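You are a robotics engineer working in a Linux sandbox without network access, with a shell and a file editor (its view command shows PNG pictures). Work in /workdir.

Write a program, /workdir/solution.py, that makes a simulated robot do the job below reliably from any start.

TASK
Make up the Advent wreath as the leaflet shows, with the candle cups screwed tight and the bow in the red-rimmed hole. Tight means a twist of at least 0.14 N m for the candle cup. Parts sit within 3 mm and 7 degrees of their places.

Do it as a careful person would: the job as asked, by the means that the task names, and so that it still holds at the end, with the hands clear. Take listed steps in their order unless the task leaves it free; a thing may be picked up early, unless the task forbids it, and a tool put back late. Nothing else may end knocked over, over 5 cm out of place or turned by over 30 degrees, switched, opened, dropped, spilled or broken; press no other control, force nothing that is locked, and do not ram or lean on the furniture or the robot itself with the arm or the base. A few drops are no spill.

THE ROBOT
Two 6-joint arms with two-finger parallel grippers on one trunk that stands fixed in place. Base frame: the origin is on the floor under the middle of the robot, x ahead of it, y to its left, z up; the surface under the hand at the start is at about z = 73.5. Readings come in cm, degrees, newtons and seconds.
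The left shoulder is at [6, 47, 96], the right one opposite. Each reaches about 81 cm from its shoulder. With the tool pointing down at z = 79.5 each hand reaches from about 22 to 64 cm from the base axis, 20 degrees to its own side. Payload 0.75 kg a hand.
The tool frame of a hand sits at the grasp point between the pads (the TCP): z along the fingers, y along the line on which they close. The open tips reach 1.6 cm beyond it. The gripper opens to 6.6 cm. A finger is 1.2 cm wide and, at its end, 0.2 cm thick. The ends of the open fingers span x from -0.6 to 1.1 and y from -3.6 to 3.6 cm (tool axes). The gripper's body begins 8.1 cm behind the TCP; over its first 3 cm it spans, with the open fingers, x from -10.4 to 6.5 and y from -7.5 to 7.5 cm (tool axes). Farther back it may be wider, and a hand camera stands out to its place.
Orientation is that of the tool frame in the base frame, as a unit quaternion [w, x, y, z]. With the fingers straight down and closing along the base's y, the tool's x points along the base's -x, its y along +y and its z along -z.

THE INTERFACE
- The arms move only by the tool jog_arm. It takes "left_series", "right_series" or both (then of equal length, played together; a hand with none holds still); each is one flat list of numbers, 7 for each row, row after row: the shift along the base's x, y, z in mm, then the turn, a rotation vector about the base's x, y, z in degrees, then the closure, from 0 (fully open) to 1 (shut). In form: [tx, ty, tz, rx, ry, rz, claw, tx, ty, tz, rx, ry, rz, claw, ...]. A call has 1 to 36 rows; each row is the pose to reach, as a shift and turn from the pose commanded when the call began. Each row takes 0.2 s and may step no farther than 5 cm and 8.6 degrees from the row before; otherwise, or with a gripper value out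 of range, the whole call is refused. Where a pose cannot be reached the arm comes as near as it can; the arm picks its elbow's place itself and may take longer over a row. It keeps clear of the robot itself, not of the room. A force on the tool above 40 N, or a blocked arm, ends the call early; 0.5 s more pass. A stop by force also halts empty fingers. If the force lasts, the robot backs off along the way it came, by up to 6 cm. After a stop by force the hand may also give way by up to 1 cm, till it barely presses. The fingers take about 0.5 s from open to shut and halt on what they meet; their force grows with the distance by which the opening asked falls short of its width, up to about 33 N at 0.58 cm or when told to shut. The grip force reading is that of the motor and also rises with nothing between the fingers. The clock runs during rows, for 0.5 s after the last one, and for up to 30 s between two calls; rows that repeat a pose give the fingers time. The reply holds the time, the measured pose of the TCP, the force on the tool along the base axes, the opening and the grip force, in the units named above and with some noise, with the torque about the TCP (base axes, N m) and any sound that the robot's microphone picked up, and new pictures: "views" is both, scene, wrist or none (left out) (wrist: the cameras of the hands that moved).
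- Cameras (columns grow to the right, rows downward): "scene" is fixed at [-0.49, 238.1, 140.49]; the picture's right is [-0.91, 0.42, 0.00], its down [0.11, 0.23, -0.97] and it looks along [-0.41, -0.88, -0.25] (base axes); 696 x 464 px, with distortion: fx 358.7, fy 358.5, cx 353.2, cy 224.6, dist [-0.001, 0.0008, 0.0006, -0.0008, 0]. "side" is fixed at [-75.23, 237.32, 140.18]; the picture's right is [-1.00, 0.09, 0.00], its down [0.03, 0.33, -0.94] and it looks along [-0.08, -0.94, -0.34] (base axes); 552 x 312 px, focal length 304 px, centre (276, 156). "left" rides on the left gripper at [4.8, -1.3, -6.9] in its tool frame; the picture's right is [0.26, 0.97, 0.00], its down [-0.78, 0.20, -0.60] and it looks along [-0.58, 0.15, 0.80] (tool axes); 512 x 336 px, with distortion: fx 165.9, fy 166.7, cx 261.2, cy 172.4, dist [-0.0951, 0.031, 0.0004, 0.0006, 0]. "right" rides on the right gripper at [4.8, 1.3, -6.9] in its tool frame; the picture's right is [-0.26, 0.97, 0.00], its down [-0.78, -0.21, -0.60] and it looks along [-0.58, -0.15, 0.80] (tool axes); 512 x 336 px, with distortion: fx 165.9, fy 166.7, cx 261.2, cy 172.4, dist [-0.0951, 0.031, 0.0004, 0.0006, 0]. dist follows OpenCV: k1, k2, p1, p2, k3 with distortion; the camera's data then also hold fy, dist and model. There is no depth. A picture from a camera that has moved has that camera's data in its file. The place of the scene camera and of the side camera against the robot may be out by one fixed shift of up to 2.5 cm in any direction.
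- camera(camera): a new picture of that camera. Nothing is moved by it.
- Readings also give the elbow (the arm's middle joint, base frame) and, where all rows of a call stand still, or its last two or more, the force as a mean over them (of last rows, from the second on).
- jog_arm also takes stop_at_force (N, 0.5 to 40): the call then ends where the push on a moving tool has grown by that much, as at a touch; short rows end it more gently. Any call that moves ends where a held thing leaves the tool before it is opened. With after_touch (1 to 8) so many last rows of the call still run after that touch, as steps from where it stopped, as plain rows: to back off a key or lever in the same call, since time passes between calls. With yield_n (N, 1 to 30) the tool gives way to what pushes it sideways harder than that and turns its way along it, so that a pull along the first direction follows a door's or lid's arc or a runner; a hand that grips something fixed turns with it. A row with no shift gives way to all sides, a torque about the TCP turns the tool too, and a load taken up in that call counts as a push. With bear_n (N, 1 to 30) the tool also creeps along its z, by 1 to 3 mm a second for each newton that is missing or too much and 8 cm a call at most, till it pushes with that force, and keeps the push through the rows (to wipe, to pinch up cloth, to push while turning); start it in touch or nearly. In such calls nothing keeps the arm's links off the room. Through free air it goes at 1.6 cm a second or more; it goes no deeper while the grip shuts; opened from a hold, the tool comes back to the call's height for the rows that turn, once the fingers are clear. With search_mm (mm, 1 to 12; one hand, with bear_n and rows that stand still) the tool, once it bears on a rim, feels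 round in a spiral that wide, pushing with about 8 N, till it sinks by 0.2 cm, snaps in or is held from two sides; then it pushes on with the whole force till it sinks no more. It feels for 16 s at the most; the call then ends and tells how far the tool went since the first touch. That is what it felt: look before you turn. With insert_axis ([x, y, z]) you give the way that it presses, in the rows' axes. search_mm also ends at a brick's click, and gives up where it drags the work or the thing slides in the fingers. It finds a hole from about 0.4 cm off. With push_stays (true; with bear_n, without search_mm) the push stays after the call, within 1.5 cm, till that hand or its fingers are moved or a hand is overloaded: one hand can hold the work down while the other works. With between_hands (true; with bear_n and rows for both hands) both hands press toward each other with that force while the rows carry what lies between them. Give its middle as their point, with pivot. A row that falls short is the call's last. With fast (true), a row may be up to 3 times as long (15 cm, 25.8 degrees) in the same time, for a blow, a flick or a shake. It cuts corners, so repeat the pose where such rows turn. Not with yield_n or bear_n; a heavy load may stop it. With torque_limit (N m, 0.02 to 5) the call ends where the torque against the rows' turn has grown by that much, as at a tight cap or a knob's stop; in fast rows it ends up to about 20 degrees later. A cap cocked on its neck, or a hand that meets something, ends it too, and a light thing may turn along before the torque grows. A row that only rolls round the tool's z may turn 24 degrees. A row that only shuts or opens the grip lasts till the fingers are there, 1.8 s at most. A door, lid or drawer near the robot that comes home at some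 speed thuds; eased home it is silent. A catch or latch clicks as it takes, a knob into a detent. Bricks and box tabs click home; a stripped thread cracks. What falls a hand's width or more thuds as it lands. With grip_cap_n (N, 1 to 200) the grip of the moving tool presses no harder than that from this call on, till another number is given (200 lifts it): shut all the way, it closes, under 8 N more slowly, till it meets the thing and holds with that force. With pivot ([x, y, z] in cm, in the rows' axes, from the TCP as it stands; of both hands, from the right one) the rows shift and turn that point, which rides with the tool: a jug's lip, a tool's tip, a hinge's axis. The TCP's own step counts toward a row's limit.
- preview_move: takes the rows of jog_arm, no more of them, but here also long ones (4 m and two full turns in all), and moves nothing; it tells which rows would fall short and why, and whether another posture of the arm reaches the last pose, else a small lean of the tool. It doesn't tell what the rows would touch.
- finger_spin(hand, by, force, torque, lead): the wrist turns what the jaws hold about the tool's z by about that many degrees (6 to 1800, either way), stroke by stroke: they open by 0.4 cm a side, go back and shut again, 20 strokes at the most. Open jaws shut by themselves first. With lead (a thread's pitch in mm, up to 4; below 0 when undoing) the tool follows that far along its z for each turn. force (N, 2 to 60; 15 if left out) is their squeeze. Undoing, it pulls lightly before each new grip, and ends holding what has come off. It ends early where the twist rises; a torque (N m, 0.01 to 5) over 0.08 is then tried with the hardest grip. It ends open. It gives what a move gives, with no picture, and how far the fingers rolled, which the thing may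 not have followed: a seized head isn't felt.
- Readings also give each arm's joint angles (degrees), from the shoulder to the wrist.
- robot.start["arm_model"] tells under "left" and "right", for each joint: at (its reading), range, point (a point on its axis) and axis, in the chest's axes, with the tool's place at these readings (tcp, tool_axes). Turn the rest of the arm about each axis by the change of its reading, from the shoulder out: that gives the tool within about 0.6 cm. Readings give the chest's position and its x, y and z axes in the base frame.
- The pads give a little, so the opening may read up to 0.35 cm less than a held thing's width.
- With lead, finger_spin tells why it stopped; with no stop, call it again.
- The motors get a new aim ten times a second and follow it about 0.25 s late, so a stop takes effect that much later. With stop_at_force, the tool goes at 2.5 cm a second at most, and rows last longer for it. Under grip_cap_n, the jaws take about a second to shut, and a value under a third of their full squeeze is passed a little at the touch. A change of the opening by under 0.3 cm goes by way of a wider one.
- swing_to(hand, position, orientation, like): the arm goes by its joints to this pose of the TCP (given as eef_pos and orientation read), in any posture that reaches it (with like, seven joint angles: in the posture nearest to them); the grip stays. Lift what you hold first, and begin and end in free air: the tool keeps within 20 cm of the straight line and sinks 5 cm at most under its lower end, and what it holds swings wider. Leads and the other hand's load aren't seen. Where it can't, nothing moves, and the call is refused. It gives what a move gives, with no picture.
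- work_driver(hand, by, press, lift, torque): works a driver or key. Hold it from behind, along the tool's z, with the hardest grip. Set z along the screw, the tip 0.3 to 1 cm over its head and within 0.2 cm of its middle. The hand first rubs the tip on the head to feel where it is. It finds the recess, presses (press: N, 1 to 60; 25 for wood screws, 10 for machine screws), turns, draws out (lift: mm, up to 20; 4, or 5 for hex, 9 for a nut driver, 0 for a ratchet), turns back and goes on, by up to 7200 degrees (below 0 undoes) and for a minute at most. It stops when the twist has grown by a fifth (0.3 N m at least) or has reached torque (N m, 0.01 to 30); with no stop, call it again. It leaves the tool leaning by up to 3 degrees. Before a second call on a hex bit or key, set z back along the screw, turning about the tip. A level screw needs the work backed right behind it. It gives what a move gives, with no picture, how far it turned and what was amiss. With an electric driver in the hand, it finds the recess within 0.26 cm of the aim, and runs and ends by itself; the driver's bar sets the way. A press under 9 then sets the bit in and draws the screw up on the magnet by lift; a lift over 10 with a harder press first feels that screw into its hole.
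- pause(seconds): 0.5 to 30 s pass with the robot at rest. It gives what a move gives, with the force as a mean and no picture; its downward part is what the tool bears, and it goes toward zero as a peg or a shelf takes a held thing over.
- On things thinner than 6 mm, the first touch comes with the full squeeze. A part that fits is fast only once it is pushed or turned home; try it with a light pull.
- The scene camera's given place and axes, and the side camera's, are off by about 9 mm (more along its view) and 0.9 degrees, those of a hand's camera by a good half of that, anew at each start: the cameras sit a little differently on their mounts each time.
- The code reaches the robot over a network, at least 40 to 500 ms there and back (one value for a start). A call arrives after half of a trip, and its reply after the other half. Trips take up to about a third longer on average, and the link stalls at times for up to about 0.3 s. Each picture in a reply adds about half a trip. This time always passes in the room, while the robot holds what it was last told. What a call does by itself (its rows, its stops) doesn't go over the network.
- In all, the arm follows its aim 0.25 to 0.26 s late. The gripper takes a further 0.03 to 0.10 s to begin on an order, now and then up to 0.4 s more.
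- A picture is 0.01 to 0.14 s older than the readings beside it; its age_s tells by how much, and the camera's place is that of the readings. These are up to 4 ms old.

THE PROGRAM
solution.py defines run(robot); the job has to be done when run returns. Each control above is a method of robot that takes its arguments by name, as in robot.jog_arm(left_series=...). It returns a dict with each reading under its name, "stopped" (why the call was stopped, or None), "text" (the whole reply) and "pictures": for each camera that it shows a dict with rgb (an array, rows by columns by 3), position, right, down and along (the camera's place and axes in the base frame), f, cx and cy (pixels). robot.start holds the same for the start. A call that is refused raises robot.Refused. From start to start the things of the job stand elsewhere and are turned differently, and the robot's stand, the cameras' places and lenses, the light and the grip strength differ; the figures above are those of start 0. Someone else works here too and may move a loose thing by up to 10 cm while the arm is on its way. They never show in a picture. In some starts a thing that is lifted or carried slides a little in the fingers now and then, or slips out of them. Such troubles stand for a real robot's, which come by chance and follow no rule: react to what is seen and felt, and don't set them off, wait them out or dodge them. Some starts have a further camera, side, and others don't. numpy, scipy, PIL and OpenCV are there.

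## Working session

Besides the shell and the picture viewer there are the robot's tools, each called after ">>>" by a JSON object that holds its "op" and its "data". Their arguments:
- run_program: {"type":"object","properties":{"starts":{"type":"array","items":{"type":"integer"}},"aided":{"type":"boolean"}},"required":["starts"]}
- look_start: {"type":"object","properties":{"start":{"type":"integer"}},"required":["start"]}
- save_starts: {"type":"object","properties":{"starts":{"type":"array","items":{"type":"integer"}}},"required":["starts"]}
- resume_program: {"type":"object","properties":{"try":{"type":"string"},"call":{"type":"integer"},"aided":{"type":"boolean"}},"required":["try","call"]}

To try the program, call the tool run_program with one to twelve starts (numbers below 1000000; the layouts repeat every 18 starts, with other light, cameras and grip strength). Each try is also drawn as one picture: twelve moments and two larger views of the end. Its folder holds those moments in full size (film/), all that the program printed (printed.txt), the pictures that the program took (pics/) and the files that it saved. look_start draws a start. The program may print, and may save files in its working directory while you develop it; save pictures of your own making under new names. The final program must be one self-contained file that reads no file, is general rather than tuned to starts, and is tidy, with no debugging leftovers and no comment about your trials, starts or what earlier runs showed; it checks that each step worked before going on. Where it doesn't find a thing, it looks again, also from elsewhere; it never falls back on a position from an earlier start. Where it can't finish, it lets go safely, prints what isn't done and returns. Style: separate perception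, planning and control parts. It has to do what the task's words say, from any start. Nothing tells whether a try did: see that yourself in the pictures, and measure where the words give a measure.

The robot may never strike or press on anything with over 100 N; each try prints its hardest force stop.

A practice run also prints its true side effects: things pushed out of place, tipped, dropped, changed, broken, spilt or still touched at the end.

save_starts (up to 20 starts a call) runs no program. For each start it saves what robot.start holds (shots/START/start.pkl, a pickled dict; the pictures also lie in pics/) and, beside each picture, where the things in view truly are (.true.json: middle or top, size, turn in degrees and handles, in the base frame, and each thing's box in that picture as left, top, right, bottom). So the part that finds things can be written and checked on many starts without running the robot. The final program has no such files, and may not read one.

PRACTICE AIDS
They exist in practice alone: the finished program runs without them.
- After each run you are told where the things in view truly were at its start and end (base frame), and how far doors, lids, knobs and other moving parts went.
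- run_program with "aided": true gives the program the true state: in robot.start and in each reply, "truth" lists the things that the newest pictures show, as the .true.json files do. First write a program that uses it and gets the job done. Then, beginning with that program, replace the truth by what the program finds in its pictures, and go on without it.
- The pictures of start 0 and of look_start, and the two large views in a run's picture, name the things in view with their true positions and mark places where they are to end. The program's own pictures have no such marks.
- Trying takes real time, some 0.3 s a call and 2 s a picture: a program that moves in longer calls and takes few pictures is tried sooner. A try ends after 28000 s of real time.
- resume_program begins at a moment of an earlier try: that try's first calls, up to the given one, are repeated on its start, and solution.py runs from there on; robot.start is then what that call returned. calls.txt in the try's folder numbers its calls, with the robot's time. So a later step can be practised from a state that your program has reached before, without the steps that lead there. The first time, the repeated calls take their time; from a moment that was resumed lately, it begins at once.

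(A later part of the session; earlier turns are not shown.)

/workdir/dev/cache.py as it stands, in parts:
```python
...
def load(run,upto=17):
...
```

```bash
cd /workdir; cat src/20_shapes.py src/50_planning.py
```

```text
# ======================================================================
# Models of the parts and of the hand
# ======================================================================

MATERIALS = ("red", "gold", "cone", "wood", "purple", "pink", "rack", "grey", "green", "bare")


def dome(middle, radius, angles):
    return [(middle + radius * np.sin(angle * RAD), radius * np.cos(angle * RAD)) for angle in angles]


class Shape:
    """A solid of revolution: convex pieces of (height, radius), stacked from the end that goes into the wreath."""

    SLANTS = 60

    def __init__(self, middle, pieces, spacing=0.3):
        self.middle, self.spacing = middle, spacing
        self.materials = [MATERIALS.index(material) for material, _ in pieces]
        self.profiles = [np.array(profile, float) - [middle, 0] for _, profile in pieces]
        self.profile = np.vstack(self.profiles)
        self.width = self.profile[:, 1].max()
        self.top = self.profile[:, 0].max()

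    def radius(self, height):
        """Radius at heights counted from the middle."""
        return np.max([np.interp(height, *profile.T, left=0, right=0) for profile in self.profiles], axis=0)

    def depth(self, axes):
        """How far the lowest point lies under the middle."""
        rise = axes[..., 2:]
        return np.max(self.profile[:, 1] * np.sqrt(1 - np.minimum(rise ** 2, 1)) - self.profile[:, 0] * rise, axis=-1)

    def silhouette(self, slant):
        """Visible outline seen from a slant to the axis: rows of point, normal, piece and length."""
        frame = np.array([[-np.cos(slant), 0, np.sin(slant)], [0, 1, 0]])
        ways = heading(np.arange(1.5, 360, 3))[:, :2]
        normals = ways @ frame
        outward = unit(normals[:, :2])
        reaches = [np.c_[normals[:, 2], norm(normals[:, :2])] @ profile.T for profile in self.profiles]
        rows = []
        for piece, (profile, reach) in enumerate(zip(self.profiles, reaches)):
            height, radius = profile[reach.argmax(axis=1)].T
            corners = np.c_[outward * radius[:, None], height]
            corners = np.vstack([corners, corners[:1]])
            run = np.r_[0, np.cumsum(norm(np.diff(corners @ frame.T, axis=0)) + 1e-9)]
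            count = int(run[-1] / (self.spacing * (0.6 if radius.max() < 0.6 else 1))) + 1
            stations = (np.arange(count) + 0.5) * run[-1] / count
            points, ahead, behind = (np.transpose([np.interp(stations + lead, run, column, period=run[-1])
                                                   for column in corners.T]) for lead in (0, 0.08, -0.08))
            normal = unit((ahead - behind) @ frame.T)[:, ::-1] * [1, -1] @ frame
            seen = np.ones(count, bool)
            for neighbour, (its_profile, its_reach) in enumerate(zip(self.profiles, reaches)):
                if neighbour != piece:
                    covers = (points @ normals.T < its_reach.max(axis=1) + 0.04).all(axis=1)
                    hides = (neighbour > piece) == (slant < np.pi / 2) or abs(slant - np.pi / 2) < 0.2
                    joins = norm(points[:, :2]) < np.interp(points[:, 2], *its_profile.T, left=0, right=0)
                    seen &= ~(covers & (hides or self.materials[neighbour] == self.materials[piece]) | joins)
            rows.append(np.c_[points, normal, np.full(count, piece), np.full(count, run[-1] / count)][seen])
        return np.vstack(rows)

    def outlines(self):
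        """Silhouettes for all slants, padded with rows of no length."""
        found = [self.silhouette((step + 0.5) * np.pi / self.SLANTS) for step in range(self.SLANTS)]
        table = np.zeros((self.SLANTS, max(map(len, found)), 8), np.float32)
        for step, rows in enumerate(found):
            table[step, :len(rows)] = rows
        return table

    def field(self):
        """Distance from the surface over height and radius, in cells of half a millimetre."""
        solid = np.arange(0, 12, 0.05) < self.radius(np.arange(-12, 12, 0.05))[:, None]
        return np.float32(0.05 * (ndimage.distance_transform_edt(~solid) - ndimage.distance_transform_edt(solid)))


STEM = ("wood", [(0, 0.05), (0.22, 0.285), (2.4, 0.285)])
CAP = ("gold", [(2.2, 0.48), (2.9, 0.48)])
BALL = dome(4.22, 1.6, range(-90, 91, 6))
CANDLE = [(0, 1.08), (11.7, 1.05), (12.9, 0.25)]
SHAPES = {
    "cup": Shape(2.3, [("gold", [(0, 1.1), (1.1, 1.1)]), ("gold", [(1.0, 1.75), (1.3, 1.9)]),
                       ("gold", [(1.2, 1.27), (3.3, 1.27)])]),
    "bow": Shape(3.2, [STEM, ("red", [(2.2, 1.6), (2.5, 2.5), (3.1, 2.68), (3.9, 2.35), (4.7, 1.55), (5.15, 0.6)])],
                 0.4),
    "cone": Shape(3.5, [STEM, ("cone", [(2.2, 0.6), (2.5, 1.15), (2.9, 1.43), (3.5, 1.53), (4.2, 1.43), (5.0, 1.18),
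                                        (5.8, 0.82), (6.35, 0.42)])]),
    "gold": Shape(4.22, [STEM, CAP, ("gold", BALL)]),
    "red": Shape(4.22, [STEM, CAP, ("red", BALL)]),
    "purple": Shape(6.5, [("purple", CANDLE)], 0.4),
    "pink": Shape(6.5, [("pink", CANDLE)], 0.4),
    "hole": Shape(0, [("bare", [(-0.02, 0.65), (0, 0.65)])], 0.15),
    "disc": Shape(0, [("bare", [(-0.02, 0.9), (0, 0.9)])], 0.18),
}
PICKS = ("bow", "cone", "gold", "red")
CANDLES = ("purple", "pink")


class Part:
    """A part's kind, the place of its middle, and its axis, which points away from its foot."""

    def __init__(self, kind, centre, axis, quality=1.0):
        self.kind, self.shape, self.quality = kind, SHAPES[kind], quality
        self.centre, self.axis = np.array(centre, float), unit(axis)

    @property
    def foot(self):
        return self.centre - self.shape.middle * self.axis

    @property
    def tilt(self):
        return angle_between(self.axis, UP)

    def moved(self, place, axes):
        """The same part, taken from a frame's own axes into the frame's surroundings."""
        return Part(self.kind, place + axes @ self.centre, axes @ self.axis, self.quality)

    def within(self, place, axes):
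        return self.moved(-axes.T @ place, axes.T)

    def distance(self, points):
        """From the part's surface, for points within 12 cm of it."""
        offset = points - self.centre
        height = offset @ self.axis
        radius = np.sqrt(np.maximum(np.sum(offset * offset, axis=-1) - height ** 2, 0))
        field = self.shape.field
        return field[np.clip((height + 12.025) / 0.05, 0, len(field) - 1).astype(int),
                     np.minimum(radius / 0.05 + 0.5, field.shape[1] - 1).astype(int)]

    def spheres(self):
        """Centres and radii of spheres that stand in for the part."""
        heights = np.linspace(0.3 - self.shape.middle, self.shape.top - 0.5, 7)
        return self.centre + heights[:, None] * self.axis, self.shape.radius(heights)

    def hull(self, margin=0.0):
        """Points round each convex piece of the part."""
        circle = heading(np.arange(0, 360, 30))[:, :2] @ basis(self.axis)
        return [np.vstack([self.centre + (height + sign * margin) * self.axis + (radius + margin) * circle
                           for height, radius in profile for sign in (1, -1)]) for profile in self.shape.profiles]


def standing(kind, foot):
    return Part(kind, foot + SHAPES[kind].middle * UP, UP)


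def finger_section(z):
    """A finger's extent along the tool's x, and its thickness, at a level along the tool's z."""
    return (np.interp(z, [-6.3, 1.5], [-3.3, -0.6]), np.interp(z, [-7.3, -3.8, 1.5], [2.3, 2.8, 1.05]),
            np.interp(z, [-5.1, 1.5], [2.7, 0.2]))


def finger_corners(gap, sign):
    z = np.linspace(-7.3, 1.5, 12)
    low, high, thickness = finger_section(z)
    return np.vstack([np.c_[x, sign * (gap / 2 + share * thickness), z] for x in (low, high) for share in (0, 1)])


@functools.cache
def hand_spheres(gap):
    """Centres (tool frame) and radii of spheres that enclose the hand, with more room far from the tips."""
    rows = [(-0.5, y, -9.4, 3.2) for y in (-5.6, -1.9, 1.9, 5.6)] + [(0, 0, z, 4.2) for z in (-13, -16.5, -20)]
    rows += [(x, y, z, 3.1) for x, z in ((-8.2, -10.3), (-6.5, -12)) for y in (-0.8, 0.8)]
    rows += [(5, y, -7.7, 2.1) for y in (-1.2, 1.2)]
    for z in (1.4, 0.8, 0, -1, -2.2, -3.6, -5.3):
        low, high, thickness = finger_section(z)
        for x in np.linspace(low + thickness / 2, high - thickness / 2, 3):
            rows += [(x, sign * (gap + thickness) / 2, z, thickness / 2 + 0.06 * (1.5 - z)) for sign in (1, -1)]
    rows = np.array(rows, float)
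    return rows[:, :3], rows[:, 3]


# ======================================================================
# Planning: grips, viewpoints and routes
# ======================================================================

OPEN = 6.6
# For each kind: heights to grip at, leans of the hand that show the camera its foot (the best first), the grip's
# force, the tilt at which it rests on the board, and how far it goes into its place.
Handling = collections.namedtuple("Handling", "heights leans squeeze rest depth")
PICK_LEANS = (45, 52, 38, 60, 67)
CANDLE_LEANS = (45, 35, 25, 55, 65)
HANDLING = {
    "cup": Handling((2.15, 2.35, 2.55), (0, 10, -10, 18, -18, 26, -26), 20, 0, 0.75),
    "bow": Handling((3.1,), PICK_LEANS, 40, 52, 2.2),
    "cone": Handling((3.55,), PICK_LEANS, 40, 88, 2.2),
    "gold": Handling((4.22,), PICK_LEANS, 20, 72, 2.2),
    "red": Handling((4.22,), PICK_LEANS, 20, 72, 2.2),
    "purple": Handling((5.5, 7, 8.5, 10), CANDLE_LEANS, 20, 0, 2.2),
    "pink": Handling((5.5, 7, 8.5, 10), CANDLE_LEANS, 20, 0, 2.2),
}
CAMERA = np.array([4.8, 0.0, -6.9])
STAND_OFF = 4.5
Move = collections.namedtuple("Move", "cost side part grip pose goal")


def width_of(kind):
    shape = SHAPES[kind]
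    return 2 * float(shape.radius(HANDLING[kind].heights[0] - shape.middle))


def opening(kind):
    return min(round(width_of(kind) + 1.1, 1), OPEN)


def way_out(axes):
    """The direction in which open fingers leave what lies between them."""
    return unit(UP - axes[..., 1] * axes[..., 2, 1, None] - axes[..., 2])


@functools.cache
def grips_for(kind, seating):
    """Ways to hold a part, as its pose in the tool frame, and a cost for each."""
    shape, handling = SHAPES[kind], HANDLING[kind]
    points, radii = hand_spheres(round(width_of(kind) + 0.7, 1))
    grips, costs = [], []
    leans = handling.leans if seating else range(-120, 121, 15)
    pads = [(0, 0, 1.0)] if kind == "cup" else [(0.15, 0, back) for back in (0, 0.45, 0.9)]
    for lean, height, pad in itertools.product(leans, handling.heights, pads):
        axis = np.array([-np.sin(lean * RAD), 0, -np.cos(lean * RAD)])
        grip = Part(kind, pad + (shape.middle - height) * axis, axis)
        sight = grip.foot - 2 * axis - CAMERA
        if np.all(grip.distance(points) > radii - 0.1) and (not seating or sight[0] < 0.08 * sight[2]):
            grips.append(grip)
            costs.append(1.5 * (pad[2] - pads[0][2]) ** 2 + (height - handling.heights[0]) / (1 if kind == "cup" else 6)
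                         + seating * abs(lean - leans[0]) / (10 if kind == "cup" else 40))
    return grips, np.array(costs)


class Planner:
    """Chooses hand poses that the arms reach in a good posture and clear of everything."""

    SPINS = np.arange(0, 360, 15)

    def __init__(self, arms, world):
        self.arms, self.world = arms, world
        self.leeway = 0.15
        self.alone = False

    def body(self, side, q, gap, held=None):
        """Spheres round an arm, its hand and what that holds, for many postures."""
        places, axes, joints, _ = self.arms.kinematics[side].chain(q)
        centres, radii = hand_spheres(round(gap, 1))
        if held is not None:
            centres, radii = (np.concatenate(pair) for pair in zip((centres, radii), held.spheres()))
        shares = np.linspace(0.2, 1, 5)[:, None]
        links = [joints[:, None, i] + shares * (joints[:, None, i + 1] - joints[:, None, i]) for i in (1, 2)]
        points = np.concatenate([places[:, None] + centres @ np.swapaxes(axes, 1, 2), *links], axis=1)
        return points, np.r_[radii, [5.0] * 5, [4.0] * 5]

    def arm_distance(self, side, points):
        """From an arm as it stands."""
        (theirs,), radii = self.body(side, self.arms.joints(side)[None], self.arms.gap(side), self.arms.held[side])
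        distance = np.full(len(points), 50.0)
        near = np.all((points > theirs.min(axis=0) - 12) & (points < theirs.max(axis=0) + 12), axis=1)
        if near.any():
            distance[near] = (cdist(points[near], theirs) - radii).min(axis=1)
        return distance

    def clearance(self, side, q, gap, held=None, without=(), give=0.0):
        points, radii = self.body(side, q, gap, held)
        flat = points.reshape(-1, 3)
        distance = self.world.distance(flat, without, give)
        if not self.alone:
            distance = np.minimum(distance, self.arm_distance(other(side), flat) - 1.0)
        return (distance.reshape(len(q), -1) - radii).min(axis=1)

    def posture(self, side, q):
        """A cost that keeps the arm from its limits and from a straight elbow or wrist."""
        cost = (1.5 * ramp(q[..., 2], 50, 24) + ramp(q[..., 2], 135, 160) + 1.5 * ramp(q[..., 4], 40, 18)
                + np.abs(q[..., 3]) / 120 + ramp(np.abs(q[..., 5]), 140, 175))
        allowed = self.arms.kinematics[side].allows(q, 9) & (q[..., 2] > 24) & (q[..., 2] < 160) & (q[..., 4] > 18)
        return np.where(allowed, cost, np.inf)

    def joints(self, side, places, axes):
        return self.arms.kinematics[side].solutions(places, axes)[0]

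    def work_cost(self, side, places, axes, gap, without):
        """Cost of many poses for taking or leaving a part, with the ways in and out."""
        back = way_out(axes)
        stations = [self.joints(side, places + shift, axes) for shift in (0, 1.5 * back, STAND_OFF * back, 2.5 * UP, 5 * UP)]
        postures = np.array([self.posture(side, q) for q in stations])
        cost = np.where((axes[:, 2, 2] < -0.2) & np.isfinite(postures).all(axis=0), postures[0], np.inf)
        room = np.full(len(cost), 0.8)
        for q in stations:
            live = np.flatnonzero(np.isfinite(cost) & (room > -self.leeway))
            if len(live):
                room[live] = np.minimum(room[live], self.clearance(side, q[live], gap, None, without, 0.25))
        return np.where(room > -self.leeway, cost + 4 * (0.8 - room) ** 2, np.inf)

    def best_poses(self, side, part, grips, without=(), watch=None, like=None):
        """For each grip, the cost, place and axes of the best hand pose round a part; the camera may have to see a
        point, and the axes to stay like given ones."""
        own = frame(np.array([grip.axis for grip in grips]), [0.0, 1.0, 0.0])
        spins = self.SPINS if like is None else self.SPINS / 2 - 90
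        start = frame(part.axis, None if like is None else like[:, 1])
        axes = ((start @ about_z(spins)) @ np.swapaxes(own, 1, 2)[:, None]).reshape(-1, 3, 3)
        places = part.centre - apply(axes, np.repeat([grip.centre for grip in grips], len(spins), axis=0))
        cost = self.work_cost(side, places, axes, opening(part.kind), without)
        if like is not None:
            cost += np.tile(np.abs(spins) / 20 + 0.5 * (spins != 0), len(grips))
        elif watch is not None and part.kind == "cup":
            free = np.isfinite(cost).reshape(len(grips), -1)
            sweep = sum(np.cumprod([np.roll(free, way * step, axis=1) for step in (1, 2, 3)], axis=0).sum(axis=0)
                        for way in (1, -1))
            cost += 5 * ramp(sweep.ravel(), 6, 2)
        live = np.flatnonzero(np.isfinite(cost))
        if watch is not None and len(live):
            cameras = places[live] + axes[live] @ CAMERA + (HANDLING[part.kind].depth + 0.5) * UP
            cost[live] += 6 * ramp(self.sight_room(cameras, watch), 0.6, 0.0)
        best = np.argmin(cost.reshape(len(grips), -1), axis=1) + len(spins) * np.arange(len(grips))
        return cost[best], places[best], axes[best]

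    def sight_room(self, cameras, target, arm=None, without=()):
        """How far the lines from cameras to a target stay from everything."""
        steps = np.linspace(2.2, norm(cameras - target), 12).T
        points = (target + steps[..., None] * unit(cameras - target)[:, None]).reshape(-1, 3)
        room = self.world.distance(points, without)
        if arm is not None:
            room = np.minimum(room, self.arm_distance(arm, points))
        return room.reshape(len(cameras), -1).min(axis=1)

    def seating(self, side, site, grips, like=None):
        """Best poses in which a hand leaves a part at its site."""
        kind = grips[0].kind
        seat = self.world.seat(site, kind)
        mouth = seat.foot + HANDLING[kind].depth * UP
        return self.best_poses(side, seat.moved(0.6 * (kind in PICKS) * UP, np.eye(3)), grips, (), mouth, like)

    def sweep(self, side, pivot, local, axes):
        """Between which turns about the vertical through a pivot a hand best works, its local point on the pivot."""
        spins = np.arange(-180, 181, 5)
        turned = about_z(spins) @ axes
        q = self.joints(side, pivot - turned @ local, turned)
        cost = self.posture(side, q)
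        cost[:-1][np.abs(np.diff(q, axis=0)).max(axis=1) > 25] = np.inf
        live = np.flatnonzero(np.isfinite(cost))
        cost[live[self.clearance(side, q[live], opening("cup")) < 0]] = np.inf
        cost[spins == 0] = min(cost[spins == 0], 2)
        runs, _ = ndimage.label(np.isfinite(cost))
        usable = np.flatnonzero(runs == runs[spins == 0])
        count = min(len(usable), 27)
        first = np.argmin(np.convolve(cost[usable] + np.abs(spins[usable]) / 200, np.ones(count), "valid"))
        return spins[usable[first]], spins[usable[first + count - 1]]

    def carry(self, side, part, grips, costs, goal=None):
        """The best move that takes a part with one of some grips, each with its further cost."""
        usable = np.flatnonzero(np.isfinite(costs))
        if not len(usable):
            return Move(np.inf, side, part, None, None, goal)
        cost, places, axes = self.best_poses(side, part, [grips[index] for index in usable], (part,))
        best = np.argmin(cost + costs[usable])
        return Move(cost[best] + costs[usable[best]], side, part, grips[usable[best]], (places[best], axes[best]), goal)

    def rests(self, part):
        """Poses on the board, in or beside the wreath, in which a part may be put down for a new grip."""
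        tilt = HANDLING[part.kind].rest
        spots = [(0, 0), (-3, 0), (0, 3.5), (0, -3.5), (3, 0), (-13, 15), (-13, -15), (-3, 21), (-3, -21)]
        for spot, azimuth in itertools.product(spots, range(0, 360, 45) if tilt else [0]):
            axis = heading(azimuth) * np.sin(tilt * RAD) + UP * np.cos(tilt * RAD)
            rest = Part(part.kind, [*(self.world.centre[:2] + spot), self.world.board + part.shape.depth(axis)], axis)
            points, radii = rest.spheres()
            points[:, 2] = self.world.board + 2.4
            if np.all(self.world.distance(points, (part,)) > np.minimum(radii + 1.0, 2.3)):
                yield rest

    def next_move(self, site, parts):
        """The best move of one of some parts to a site or, if none gets there, to where it can be gripped anew."""
        grips, costs = grips_for(parts[0].kind, True)
        at_site = {side: costs + self.seating(side, site, grips)[0] for side in SIDES}

        def direct(part):
            return min((self.carry(side, part, grips, at_site[side]) for side in SIDES), key=lambda move: move.cost)

        best = min(map(direct, parts), key=lambda move: move.cost)
        if best.cost < (3.5 if parts[0].kind == "cup" else 8):
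            return best
        any_grips, any_costs = grips_for(parts[0].kind, False)
        takes = [(side, part, *self.best_poses(side, part, any_grips, (part,))) for side in SIDES for part in parts]
        takes = sorted(takes, key=lambda take: np.min(take[2] + any_costs))[:3]
        onward = [(direct(rest).cost + norm(rest.centre - self.world.centre) / 15, rest) for rest in self.rests(parts[0])]
        for further, rest in sorted(onward, key=lambda pair: pair[0]):
            for side, part, cost, places, axes in takes:
                usable = np.flatnonzero(further + 2.5 + cost + any_costs < best.cost)
                if len(usable):
                    total = further + 2.5 + (cost + any_costs)[usable] + self.best_poses(
                        side, rest, [any_grips[index] for index in usable], (part,))[0]
                    index = usable[np.argmin(total)]
                    if total.min() < best.cost:
                        best = Move(total.min(), side, part, any_grips[index], (places[index], axes[index]), rest)
        return best if np.isfinite(best.cost) else None

    def outlooks(self, side, targets, sights, distances):
        """Postures, at random, whose camera sees targets from given directions clear of the fingers, with costs."""
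        count = len(sights)
        rays = unit(np.c_[-np.tan(RANDOM.uniform(6, 18, count) * RAD), RANDOM.uniform(-0.3, 0.3, count), np.ones(count)])
        axes = frame(-sights, scatter(1, count)) @ np.swapaxes(frame(rays), 1, 2)
        cameras = targets + sights * distances[:, None]
        q = self.joints(side, cameras - axes @ self.arms.calibration.mount(side)[0], axes)
        cost = self.posture(side, q) + np.abs(q - self.arms.joints(side)).max(axis=1) / 150
        live = np.flatnonzero(np.isfinite(cost))
        if len(live):
            room = self.clearance(side, q[live], self.arms.gap(side))
            cost[live] = np.where(room > 0.8, cost[live] + ramp(room, 2, 0.8), np.inf)
        return q, cameras, axes, np.nan_to_num(cost, nan=np.inf, posinf=np.inf)

    def vantage(self, side, target, distance, dislike, without=()):
        """A posture from which a hand sees a target; dislike gives a cost to each direction from the target."""
        sights = unit(scatter(1, 20000))
        sights = sights[sights[:, 2] > 0.25]
        sights = sights[RANDOM.choice(np.argsort(dislike(sights))[:len(sights) // 2], 7000)]
        distances = distance * RANDOM.uniform(1, 1.7, len(sights))
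        q, cameras, _, cost = self.outlooks(side, target, sights, distances)
        cost = 0.5 * cost + dislike(sights) + 4 * (distances / distance - 1)
        live = np.argsort(cost)[:600]
        cost = cost[live] + 8 * ramp(self.sight_room(cameras[live], target, other(side), without), 0.7, 0.0)
        return q[live[np.argmin(cost)]] if np.isfinite(cost.min()) else None

    def survey_pose(self, side, points, need):
        """The posture that shows most of what needs seeing, which points it shows, and their need's sum."""
        count = 2500
        targets = points[RANDOM.choice(len(points), count, p=need / need.sum())] + scatter([4, 4, 0], count)
        sights = unit(UP + scatter([0.4, 0.4, 0], count))
        q, cameras, axes, cost = self.outlooks(side, targets, sights, RANDOM.uniform(22, 32, count))
        offsets = points - cameras[:, None]
        x, y, z = np.moveaxis(offsets @ axes, -1, 0)
        shown = ((x < -0.02 * z) & (x > -0.45 * z) & (np.abs(y) < 0.9 * z)) * ramp(norm(offsets), 42, 30) * ramp(
            -unit(offsets)[..., 2], 0.55, 0.75)
        gain = np.minimum(shown, need).sum(axis=1) / (1 + 0.1 * cost)
        return q[gain.argmax()], shown[gain.argmax()], gain.max()

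    def route(self, side, goal):
        """Postures between which an arm moves straight in its joints to reach a goal untouched; None if there are none."""
        arm, gap, held = self.arms.kinematics[side], self.arms.gap(side), self.arms.held[side]
        ends = np.array([self.arms.joints(side), goal])
        places, axes = arm.forward(ends)
        shifts = [length * way for way in (UP, -axes[..., 2], unit(arm.shoulder - places + 30 * UP)) for length in (4, 8, 14)]
        lifted = np.vstack([self.joints(side, places + shift, axes) for shift in shifts])
        shares = RANDOM.uniform(0, 1, (60, 1))
        between = ends[0] + shares * (ends[1] - ends[0]) + RANDOM.normal(size=(60, 6)) * [12, 12, 15, 10, 15, 10] - [0, 12, 0, 0, 0, 0]
        nodes = np.vstack([lifted, between])
        nodes = np.vstack([ends, nodes[np.isfinite(self.posture(side, nodes))]])
        rooms = self.clearance(side, nodes, gap, held)

        def free(a, b):
            path = np.linspace(nodes[a], nodes[b], 3 + int(np.abs(nodes[a] - nodes[b]) @ [1, 1, 0.8, 0.3, 0.4, 0.2] / 1.2))
            from_ends = norm(arm.forward(path)[0][:, None] - places)
            return np.all(self.clearance(side, path, gap, held) > np.minimum(
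                1.5, (rooms[:2] - 0.25 + 0.25 * from_ends).min(axis=1)))

        lengths = 15 + norm((nodes[:, None] - nodes) * [1, 1, 1, 0.4, 0.5, 0.3])
        cramped = 2 + np.flatnonzero(rooms[2:] < 1.0)
        lengths[cramped] = lengths[:, cramped] = 0
        checked = set()
        for _ in range(400):
            distance, towards = dijkstra(lengths, indices=1, return_predecessors=True)
            if not np.isfinite(distance[0]):
                break
            way = [0]
            while way[-1] != 1:
                way.append(towards[way[-1]])
            for a, b in zip(way, way[1:]):
                if (a, b) not in checked and not free(a, b):
                    lengths[a, b] = lengths[b, a] = 0
                    break
                checked.add((a, b))
            else:
                return nodes[way[1:]]
        return None
```

```bash
cd /workdir; cat src/10_geometry.py; cat dev/tr.py dev/kp.py dev/viz.py dev/dry.py
```

```text
import collections
import copy
import functools
import itertools

import cv2
import numpy as np
from scipy import ndimage
from scipy.sparse.csgraph import dijkstra
from scipy.spatial.distance import cdist
from scipy.spatial.transform import Rotation

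# Lengths are in cm and angles in degrees throughout.

# ======================================================================
# Geometry
# ======================================================================

SIDES = ("left", "right")
UP = np.array([0.0, 0.0, 1.0])
RAD = np.pi / 180


def other(side):
    return "right" if side == "left" else "left"


def norm(v):
    return np.linalg.norm(v, axis=-1)


def unit(v):
    v = np.asarray(v, float)
    return v / np.maximum(norm(v), 1e-12)[..., None]


def turn(vector):
    """Rotation matrix of a rotation vector."""
    return cv2.Rodrigues(np.asarray(vector, float) * RAD)[0]


def turn_vector(matrix):
    return Rotation.from_matrix(matrix).as_rotvec() / RAD


def angle_between(a, b):
    return np.arccos(np.clip(np.sum(unit(a) * unit(b), axis=-1), -1, 1)) / RAD


def heading(azimuth):
    angle = np.asarray(azimuth, float) * RAD
    return np.stack([np.cos(angle), np.sin(angle), np.zeros_like(angle)], axis=-1)


def azimuth_of(v):
    return np.arctan2(v[..., 1], v[..., 0]) / RAD


def wrap(angle):
    return (angle + 180) % 360 - 180


def skew(v):
    return np.array([[0, -v[2], v[1]], [v[2], 0, -v[0]], [-v[1], v[0], 0]])


def about(axis, angle):
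    """Rotation matrices about the x, y or z axis (0, 1, 2) for any number of angles."""
    angle = np.asarray(angle, float) * RAD
    i, j = (axis + 1) % 3, (axis + 2) % 3
    matrix = np.zeros(angle.shape + (3, 3))
    matrix[..., axis, axis] = 1
    matrix[..., i, i] = matrix[..., j, j] = np.cos(angle)
    matrix[..., j, i] = np.sin(angle)
    matrix[..., i, j] = -matrix[..., j, i]
    return matrix


def about_y(angle):
    return about(1, angle)


def about_z(angle):
    return about(2, angle)


def tool_axes(azimuth, lean=0.0):
    """Fingers down, leaning towards the azimuth; the camera sits behind them and looks that way."""
    return about_z(azimuth) @ about_y(180 - lean)


def frame(axis, beside=None):
    """Axes with z along a given axis and y as near to a second direction as can be."""
    if beside is None:
        beside = np.where(np.abs(axis[..., 2:]) < 0.9, np.cross(UP, axis), [0.0, 1.0, 0.0])
    x = unit(np.cross(beside, axis))
    return np.stack([x, np.cross(axis, x), axis + 0 * x], axis=-1)


def basis(axis):
    """Two unit vectors square to an axis and to each other."""
    return frame(axis).T[:2]


def apply(matrices, vectors):
    return np.einsum("...ij,...j->...i", matrices, vectors)


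class Kinematics:
    """One arm: base yaw, shoulder, elbow and a spherical wrist."""

    MOVING = [0, 1, 3, 4, 5, 6]
    UPPER = np.array([5.955, 0.0, 30.0])
    FORE = 30.0
    HAND = 19.975

    def __init__(self, start, side):
        model = start["arm_model"][side]
        self.shoulder = np.round(np.add(start["chest position"], model["point"][1]), 1)
        self.sense = np.sign(model["axis"][0][2])
        self.limits = np.array(model["range"], float)[self.MOVING]

    def chain(self, q):
        """Tool place and axes, and a point and the axis of each joint, for any number of postures."""
        base = about_z(self.sense * q[..., 0])
        upper = base @ about_y(q[..., 1])
        fore = upper @ about_y(q[..., 2])
        rolled = fore @ about_z(self.sense * q[..., 3])
        axes = rolled @ about_y(q[..., 4]) @ about_z(self.sense * q[..., 5])
        elbow = self.shoulder + upper @ self.UPPER
        wrist = elbow + fore[..., 2] * self.FORE
        shoulder = np.broadcast_to(self.shoulder, elbow.shape)
        points = np.stack([shoulder, shoulder, elbow, wrist, wrist, wrist], axis=-2)
        spins = np.stack([self.sense * base[..., 2], base[..., 1], base[..., 1], self.sense * fore[..., 2],
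                          rolled[..., 1], self.sense * axes[..., 2]], axis=-2)
        return wrist + axes[..., 2] * self.HAND, axes, points, spins

    def forward(self, q):
        return self.chain(q)[:2]

    def solutions(self, places, axes):
        """Elbow-up joint angles for many poses, with the wrist bent either way; NaN out of reach."""
        reach = places - axes[..., 2] * self.HAND - self.shoulder
        out, span, upper = np.hypot(reach[..., 0], reach[..., 1]), norm(reach), norm(self.UPPER)
        cosine = (span ** 2 - upper ** 2 - self.FORE ** 2) / (2 * upper * self.FORE)
        bend = np.arccos(np.where(np.abs(cosine) <= 1, cosine, np.nan))
        crook = np.arctan2(self.UPPER[0], self.UPPER[2])
        lead = np.arctan2(self.FORE * np.sin(bend), upper + self.FORE * cosine)
        yaw = azimuth_of(reach)
        shoulder = (np.arctan2(out, reach[..., 2]) - lead - crook) / RAD
        elbow = (bend + crook) / RAD
        m = np.swapaxes(about_z(yaw) @ about_y(shoulder + elbow), -1, -2) @ axes
        pitch = np.arccos(np.clip(m[..., 2, 2], -1, 1)) / RAD
        roll = self.sense * np.arctan2(m[..., 1, 2], m[..., 0, 2]) / RAD
        spin = self.sense * np.arctan2(m[..., 2, 1], -m[..., 2, 0]) / RAD
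        return np.array([np.stack([self.sense * yaw, shoulder, elbow, wrap(roll + half), sign * pitch,
                                   wrap(spin + half)], axis=-1) for half, sign in ((0, 1), (180, -1))])

    def inverse(self, place, axes, near=None):
        """The joint angles nearest to given ones, else those with the least forearm roll; None out of reach."""
        both = self.solutions(np.asarray(place, float), axes)
        if np.isnan(both).any():
            return None
        if near is None:
            return both[np.argmin(np.abs(both[:, 3]) + 1e3 * ~self.allows(both))]
        steps = wrap(both - near)
        return near + steps[np.argmin(norm(steps))]

    def allows(self, q, margin=4.0):
        return np.all((q > self.limits[:, 0] + margin) & (q < self.limits[:, 1] - margin), axis=-1)

    def load(self, q):
        """Rough torque (N m) of the arm's own weight on the shoulder and the elbow."""
        _, axes, points, spins = self.chain(q)
        elbow, wrist = points[2], points[3]
        weights = np.array([8.0, 7.2, 6.6])
        centres = np.array([0.3 * self.shoulder + 0.7 * elbow, 0.38 * elbow + 0.62 * wrist,
                            wrist + 9 * axes[:, 2]])
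        outward = np.cross(spins[1], UP)
        return np.array([weights @ ((centres - self.shoulder) @ outward),
                         weights[1:] @ ((centres[1:] - elbow) @ outward)]) / 100


class View:
    """A hand camera's picture together with the joint readings it was taken at."""

    def __init__(self, picture, side, joints, gap):
        self.rgb, self.side, self.joints, self.gap = picture["rgb"], side, joints, gap
        self.focal = np.array([picture["f"], picture.get("fy", picture["f"])])
        self.centre = np.array([picture["cx"], picture["cy"]])
        self.dist = np.array(picture.get("dist", np.zeros(5)), float)
        self.height, self.width = self.rgb.shape[:2]
        self.place = np.array(picture["position"], float)
        self.axes = Rotation.from_matrix(
            np.array([picture["right"], picture["down"], picture["along"]]).T).as_matrix()
        self.tool = None

    def project(self, points):
        """Pixels of points; those behind the camera land far outside the picture."""
        local = (np.asarray(points, float) - self.place) @ self.axes
        flat = local[..., :2] / np.maximum(local[..., 2:], 1e-3)
        x, y = flat[..., 0], flat[..., 1]
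        k1, k2, p1, p2, k3 = self.dist
        r2 = np.minimum(x * x + y * y, 1e3)
        scale = 1 + r2 * (k1 + r2 * (k2 + r2 * k3))
        bent = np.stack([x * scale + 2 * p1 * x * y + p2 * (r2 + 2 * x * x),
                         y * scale + 2 * p2 * x * y + p1 * (r2 + 2 * y * y)], axis=-1)
        return bent * self.focal + self.centre

    def flatten(self, pixels):
        """Undistorted coordinates on the plane one unit ahead of the camera."""
        matrix = np.array([[self.focal[0], 0, self.centre[0]], [0, self.focal[1], self.centre[1]], [0, 0, 1]])
        pixels = np.asarray(pixels, float)
        flat = cv2.undistortPointsIter(pixels.reshape(-1, 1, 2), matrix, self.dist, None, None, (3, 30, 1e-6))
        return flat.reshape(pixels.shape)

    def rays(self, pixels):
        flat = self.flatten(pixels)
        return unit(np.concatenate([flat, np.ones_like(flat[..., :1])], axis=-1)) @ self.axes.T

    def on_level(self, pixels, z):
        rays = self.rays(pixels)
        return self.place + rays * ((z - self.place[2]) / np.minimum(rays[..., 2:], -1e-3))

    def inside(self, pixels, margin=0):
        x, y = pixels[..., 0], pixels[..., 1]
        return (x >= margin) & (x <= self.width - 1 - margin) & (y >= margin) & (y <= self.height - 1 - margin)

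import os as _os, pickle as _pk, traceback as _tb, time as _time
np.set_printoptions(precision=2,suppress=True,linewidth=220)
_LOG=open('dev.log','w'); _KEEP=open('keep.pkl','wb'); _R=[None]; _N=[0]
def _plain(x):
    if isinstance(x,View):
        d={k:v for k,v in x.__dict__.items() if k not in('maps','rgb','clear')}; d['png']=cv2.imencode('.png',x.rgb)[1]; d['clearpng']=cv2.imencode('.png',x.clear)[1]; return ('View',d)
    if isinstance(x,Part): return ('Part',(x.kind,x.centre,x.axis,x.quality))
    if isinstance(x,World): return ('World',{k:_plain(v) for k,v in x.__dict__.items() if k!='cells'})
    if isinstance(x,(list,tuple)): return [_plain(v) for v in x]
    return x
def trace(*a,keep=None):
    tag=''
    if keep is not None:
        tag='#%d'%_N[0]; _N[0]+=1; _pk.dump((a[0].strip(),_plain(keep),_R[0].job.white,_R[0].truth),_KEEP); _KEEP.flush()
    print('[%d]'%_R[0].n,*[('%.2f'%x if isinstance(x,float) else x) for x in a],tag,file=_LOG,flush=True)
class Rec:
    def __init__(s,robot):
        s._r=robot; s.start=robot.start; s.Refused=robot.Refused; s.n=0; s.truth=None; s.pics=0; s.log=open('calls.pkl','wb')
    def __getattr__(s,n):
        f=getattr(s._r,n)
        def g(**kw):
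            s.n+=1; t0=_time.time(); r=f(**kw); r['wall']=_time.time()-t0; s.pics+=len(r.get('pictures') or ())
            if r.get('pictures') and r.get('truth'): s.truth=r['truth']
            _pk.dump((s.n,n,kw,{k:v for k,v in r.items() if k not in('pictures','truth')}),s.log)
            if r.get('stopped') or 'sound' in r['text'] or 'short' in r['text']: trace('      !!',said(r))
            return r
        return g
def true_of(name,near):
    T=_R[0].truth or []; T=T['things'] if isinstance(T,dict) else T
    t=[x for x in T if name in x['name']]
    if not t: return None
    x=min(t,key=lambda x:norm(np.array(x['centre'])-near)); return x['centre'],x['yaw'],x['tilt']
START=int(_os.getcwd().split('start')[-1]) if 'start' in _os.getcwd() else -1
def said(r): return ' / '.join(l for l in r['text'].split('\n') if not l.startswith(('left_','right_','chest','time','left joints','right joints','truth')))[:400]
def exp(job): job.make_up()
def run(robot):
    _R[0]=robot=Rec(robot); t0=_time.time()
    try:
        robot.job=job=Job(robot); exp(job)
    except Exception: trace(_tb.format_exc()); print(_tb.format_exc()[-200:])
    trace('END calls',robot.n,'pics',robot.pics,'wall',round(_time.time()-t0),'cpu',round(_time.process_time())); robot.log.close()
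from viz import *
from calls import stream
def unplain(x,white):
    if isinstance(x,tuple) and len(x)==2 and x[0]=='View':
        v=View.__new__(View); d=dict(x[1]); v.rgb=cv2.imdecode(d.pop('png'),1); cl=cv2.imdecode(d.pop('clearpng'),0); v.__dict__.update(d)
        v.maps=np.uint8(255*material_maps(v.rgb,white[v.side])); v.clear=cl; return v
    if isinstance(x,tuple) and len(x)==2 and x[0]=='Part': return Part(*x[1])
    if isinstance(x,tuple) and len(x)==2 and x[0]=='World':
        w=World.__new__(World); w.__dict__.update({k:unplain(v,white) for k,v in x[1].items()})
        w.cells=np.stack(np.meshgrid(*(np.arange(l,h,w.CELL) for l,h in w.area.T),indexing='ij'),axis=-1); return w
    if isinstance(x,list): return [unplain(v,white) for v in x]
    return x
class Keep:
    def __init__(s,run): s.K=stream(f'/workdir/runs/{run}/keep.pkl')
    def __getitem__(s,i): t,x,white,truth=s.K[i]; return unplain(x,white)
    def tags(s,tag): return [i for i,k in enumerate(s.K) if k[0]==tag]
    def truth(s,i): T=s.K[i][3] or []; return T['things'] if isinstance(T,dict) else T
from cache import *
import time
KIND={'pine cone pick':'cone','red bauble pick':'red','gold bauble pick':'gold','bow pick':'bow','candle cup':'cup','purple candle':'purple','pink candle':'pink'}
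KIT={'cup':4,'bow':1,'cone':4,'gold':2,'red':2,'purple':3,'pink':1}
def crop(v,c,half=4.5,size=190,parts=(),m=None):
    p=v.project(c); k=norm(v.project(c+0.1*basis(unit(c-v.place))[0])-p)*10; s=size/(2*half*k)
    M=np.array([[s,0,size/2-s*p[0]],[0,s,size/2-s*p[1]]])
    src=v.rgb[:,:,::-1] if m is None else cv2.cvtColor(v.maps[m],cv2.COLOR_GRAY2BGR)
    im=cv2.warpAffine(np.ascontiguousarray(src),M,(size,size),flags=cv2.INTER_CUBIC)
    if hasattr(v,'clear'):
        cl=cv2.warpAffine(v.clear,M,(size,size)); im[cl==0]=im[cl==0]*0.6+np.array([50,0,0])
    for part in parts:
        px,out,pc,ln=outline_in(v,part.shape,part.centre[None],part.axis[None])
        for q in px[0][ln[0]>0]:
            q=M@[*q,1]; cv2.circle(im,tuple(np.int32(np.clip(q,-999,999)*4)),3,(255,255,0),-1,cv2.LINE_AA,2)
    return im
def loaded(run):
    kin,cal,V,T=load(run)
    b={s:board_chroma([v for v in V if v.side==s and v.i<=17],cal.values[:3]-3*UP) for s in SIDES}
    return kin,cal,[prepared(v,b[v.side]) for v in V],T
def worldmap(w,V,ppc=5):
    xs=np.arange(w.area[1,0],w.area[0,0],-1/ppc); ys=np.arange(w.area[1,1],w.area[0,1],-1/ppc)
    P=np.stack(np.broadcast_arrays(xs[:,None],ys[None],w.board+2),-1); acc=0;ww=1e-9
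    for v in V:
        px=v.project(P); d=P-v.place; k=sample(v.clear,px)*(-d[...,2]/norm(d))**12/norm(d)**2
        acc=acc+sample(v.rgb,px)*k[...,None]; ww=ww+k
    im=np.uint8(acc/ww[...,None])[:,:,::-1].copy(); F=P.reshape(-1,3)
    def con(m,col): cv2.drawContours(im,cv2.findContours(np.uint8(m.reshape(P.shape[:2])),cv2.RETR_LIST,1)[0],-1,col,1)
    con(w.slab_distance(F,w.to_rack,w.board+2.5)<0.05,(0,0,255)); con(w.slab_distance(F,w.to_board,99)<0.05,(255,0,0)); con(w.fixed_distance(F)<0,(0,255,0))
    to=lambda p:(int((w.area[1,1]-p[1])*ppc),int((w.area[1,0]-p[0])*ppc))
    for p in w.parts():
        cv2.line(im,to(p.centre),to(p.foot),(255,255,0),1); cv2.putText(im,'%s%d'%(p.kind[:2],p.tilt),to(p.centre+[2,2,0]),0,0.35,(0,0,0),1)
    return im
def tcentre(p): return p.foot+p.axis*(p.shape.middle+p.shape.top)/2
def compare(w,T):
    used=set()
    for t in T:
        k=KIND.get(t['name']); 
        if k is None: continue
        c=[(norm(tcentre(p)-t['centre']),i) for i,p in enumerate(w.loose) if p.kind==k]
        d,i=min(c) if c else (99,None)
        if d>2.5: print('   MISSING',k,t['centre'],t['tilt'])
        else:
            used.add(i); p=w.loose[i]
            if abs(p.tilt-t['tilt'])>14: print('   TILT',k,t['centre'],t['tilt'],round(p.tilt),round(p.quality,2))
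    print('   extra',[(p.kind,p.centre,round(p.quality,2)) for i,p in enumerate(w.loose) if i not in used],'minq',round(min(p.quality for p in w.loose),2))
"""smoke test of solution.py (dev build) on a perfect kinematic robot with stubbed perception: python3 dry.py START [kept run]"""
import sys,os,pickle,importlib.util,numpy as np
K=int(sys.argv[1]); run=sys.argv[2] if len(sys.argv)>2 else '022_start3'
d=f'/tmp/w/dry_start{K}'; os.makedirs(d,exist_ok=True)
import kp; kept=kp.Keep(run); V0,W0=kept[kept.tags('survey')[0]]
os.chdir(d); spec=importlib.util.spec_from_file_location('S','/workdir/solution.py'); S=importlib.util.module_from_spec(spec); spec.loader.exec_module(S)
ST=pickle.load(open('/workdir/shots/0/start.pkl','rb'))
class Robot:
    class Refused(Exception): pass
    def __init__(s):
        s.start=ST; s.kin={k:S.Kinematics(ST,k) for k in S.SIDES}; s.q={k:np.array(ST[k+'_joint angles'])[S.Kinematics.MOVING] for k in S.SIDES}; s.gap=dict.fromkeys(S.SIDES,6.6); s.t=0; s.spun=0
    def jog_arm(s,views=None,**kw):
        r={'stopped':None,'text':'','pictures':{}}
        for k in S.SIDES:
            ser=kw.get(k+'_series')
            if ser:
                rows=np.reshape(ser,(-1,7)); assert len(rows)<=36; p,a=s.kin[k].forward(s.q[k]); prev=np.zeros(7); s.t+=0.2*len(rows)+0.5
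                for row in rows:
                    assert S.norm(row[:3]-prev[:3])<=50 and S.norm(S.turn_vector(S.turn(row[3:6])@S.turn(prev[3:6]).T))<=8.6,(row,prev); prev=row
                    q=s.kin[k].inverse(p+row[:3]/10,S.turn(row[3:6])@a,s.q[k]); s.q[k]=s.q[k] if q is None else q
                s.gap[k]=max(6.6*(1-row[6]),s.width*(row[6]==1))
                if 'torque_limit' in kw:
                    s.spun+=abs(row[5])
                if views: r['pictures'][k]=ST['pictures'][k]
            p,a=s.kin[k].forward(s.q[k]); r[k+'_eef_pos']=list(p); r[k+'_joint angles']=list(np.insert(s.q[k],2,0)); r[k+'_finger_gap']=s.gap[k]; r[k+'_grasp_force']=20
            r[k+'_wrist_force']=[0,0,3.]; r[k+'_wrist_torque']=[0,0,0.13+min(max(s.spun-1080,0)*0.01,0.35)]
        return r
    width=0
R=Robot()
S.Arms.SAG=np.zeros(2); S.Arms.DEAD_BAND=np.zeros(6); S.Arms.LOADED_BAND=0; S.Calibration.joint_error=lambda s,side,q:0*q
def survey(job,views):
    w=S.World.__new__(S.World); w.__dict__.update(W0.__dict__); w.loose=[S.Part(p.kind,p.centre,p.axis,p.quality) for p in W0.loose]
    job.world=w; job.planner=S.Planner(job.arms,w); job.white=kept.K[0][2]
    job.arms.views(); [job.arms.follow(k,[job.homes[k]]) for k in S.SIDES]
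S.Job.survey=survey; S.Job.calibrate=lambda job:[]
def fit_resting(kind,views,near,world,*a,**k):
    p=min((p for p in world.loose if p.kind==kind),key=lambda p:S.norm(p.centre-near)); R.width=S.width_of(kind); R.spun=0; return S.Part(kind,p.centre,p.axis,0.8)
S.fit_resting=fit_resting; S.offset_of=lambda *a,**k:(np.zeros(3),0.9); S.fit_held=lambda e,*a,**k:e; S.fit_wreath=lambda *a,**k:(np.zeros(3),0.0)
S.fit=lambda kind,views,c,*a,**k:(S.Part(kind,c.mean(axis=0),S.UP),1.0); S.detect=lambda *a,**k:[]
if os.path.exists('/workdir/dev/dry_more.py'): exec(open('/workdir/dev/dry_more.py').read())
S.run(R); print('sim time',round(R.t)); print(d+'/dev.log')
```

```bash
cd /workdir; ls runs | tail -60 | tr '\n' ' '; cat dev/cache.py dev/build.py; ls shots/0/pics; python3 -c "
import json
d=json.load(open('shots/0/pics/'+[f for f in __import__('os').listdir('shots/0/pics') if 'true' in f][0]))
print(type(d)); print(d if isinstance(d,dict) and len(str(d))<3000 else str(d)[:3000])"
```

```text
002_start1 003_start0 004_start0 004_start1 004_start2 005_start2 006_start0 007_start0 008_start0 009_start0 010_start0 011_start0 012_start1 012_start10 012_start16 012_start17 012_start2 012_start4 013_start1 014_start1 015_start15 016_start15 017_start15 018_start15 019_start15 020_start3 021_start0 021_start1 021_start2 021_start3 021_start4 022_start1 022_start2 022_start3 022_start4 022_start5 022_start6 022_start7 022_start8 022_start9 023_start1 023_start11 023_start2 023_start3 023_start4 023_start5 023_start6 023_start7 023_start8 023_start9 from rep import *
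import os
def load(run,upto=17):
    f=f'/tmp/w/{run}.pkl'
    if not os.path.exists(f):
        L,kin,cal,arms,V=replay(run,upto=upto)
        for v in V: v.reply=None
        pickle.dump((kin,cal,V),open(f,'wb'))
    kin,cal,V=pickle.load(open(f,'rb'))
    T=pickle.load(open(f'/workdir/runs/{run}/truth.pkl','rb')) if os.path.exists(f'/workdir/runs/{run}/truth.pkl') else None
    return kin,cal,V,T
RUNS=['012_start%d'%k for k in (1,2,4,10,16,17)]
import sys,glob,re
src=''.join(open(f).read() for f in sorted(glob.glob('/workdir/src/*.py')))
open('/workdir/dev/sol.py','w').write(src+'\ndef trace(*a,**k): pass\n')
if sys.argv[1:]:
    out=src+'\n'+''.join(open('/workdir/dev/'+f).read() for f in sys.argv[1:])
else:
    out=''.join(l for l in src.splitlines(True) if not l.rstrip().endswith('# dev'))
open('/workdir/solution.py','w').write(out)
000_left.json
000_left.png
000_left.true.json
000_right.json
000_right.png
000_right.true.json
000_scene.json
000_scene.png
000_scene.true.json
000_side.json
000_side.png
000_side.true.json
<class 'dict'>
{'time_s': 0.0, 'things': [{'name': 'pink candle', 'centre': [53.6, 21.2, 81.2], 'size': [2.2, 2.2, 13.0], 'yaw': -90.0, 'tilt': 0, 'foot_top_z': [74.7, 87.7], 'box': [64, 128, 71, 144]}, {'name': 'purple candle', 'centre': [53.6, 32.4, 81.2], 'size': [2.2, 2.2, 13.0], 'yaw': -90.0, 'tilt': 0, 'foot_top_z': [74.7, 87.7], 'box': [54, 132, 61, 149]}, {'name': 'purple candle', 'centre': [53.6, 26.8, 81.2], 'size': [2.2, 2.2, 13.0], 'yaw': -90.0, 'tilt': 0, 'foot_top_z': [74.7, 87.7], 'box': [59, 129, 66, 146]}, {'name': 'purple candle', 'centre': [53.6, 15.6, 81.2], 'size': [2.2, 2.2, 13.0], 'yaw': -90.0, 'tilt': 0, 'foot_top_z': [74.7, 87.7], 'box': [69, 126, 75, 141]}, {'name': 'pine cone pick', 'centre': [29.9, -22.6, 75.9], 'size': [3.1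, 3.1, 6.4], 'yaw': -63.0, 'tilt': 94, 'foot_top_z': [73.8, 78.0]}, {'name': 'pine cone pick', 'centre': [59.0, -34.2, 75.9], 'size': [3.1, 3.1, 6.4], 'yaw': 48.0, 'tilt': 94, 'foot_top_z': [73.5, 78.4]}, {'name': 'pine cone pick', 'centre': [36.3, -57.5, 75.0], 'size': [3.1, 3.1, 6.4], 'yaw': 36.0, 'tilt': 94, 'foot_top_z': [72.6, 77.4]}, {'name': 'pine cone pick', 'centre': [37.9, -21.2, 75.9], 'size': [3.1, 3.1, 6.4], 'yaw': 105.0, 'tilt': 94, 'foot_top_z': [73.6, 78.3]}, {'name': 'red bauble pick', 'centre': [63.8, -41.1, 75.6], 'size': [3.2, 3.2, 5.8], 'yaw': 0.0, 'tilt': 70, 'foot_top_z': [72.7, 78.4]}, {'name': 'red bauble pick', 'centre': [47.2, -38.3, 75.6], 'size': [3.2, 3.2, 5.8], 'yaw': -129.0, 'tilt': 70, 'foot_top_z': [72.9, 78.2]}, {'name': 'gold bauble pick', 'centre': [69.9, -34.8, 75.6], 'size': [3.2, 3.2, 5.8], 'yaw': 13.0, 'tilt': 70, 'foot_top_z': [72.9, 78.2]}, {'name': 'gold bauble pick', 'centre': [37.1, -54.9, 75.3], 'size': [3.2, 3.2, 5.8], 'yaw': 67.0, 'tilt': 101, 'foot_top_z': [72.9, 77.8]}, {'name': 'bow pick', 'centre': [29.2, -33.8, 77.0], 'size': [5.5, 5.4, 5.2], 'yaw': 162.0, 'tilt': 0, 'foot_top_z': [74.4, 79.6]}, {'name': 'candle cup', 'centre': [40.5, 35.7, 76.0], 'size': [3.8, 3.8, 3.3], 'yaw': -146.0, 'tilt': 0, 'foot_top_z': [74.4, 77.7]}, {'name': 'candle cup', 'centre': [37.5, 23.2, 76.0], 'size': [3.8, 3.8, 3.3], 'yaw': -84.0, 'tilt': 0, 'foot_top_z': [74.4, 77.7]}, {'name': 'candle cup', 'centre': [38.0, 14.2, 76.0], 'size': [3.8, 3.8, 3.3], 'yaw': 171.0, 'tilt': 0, 'foot_top_z': [74.4, 77.7]}]}
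```

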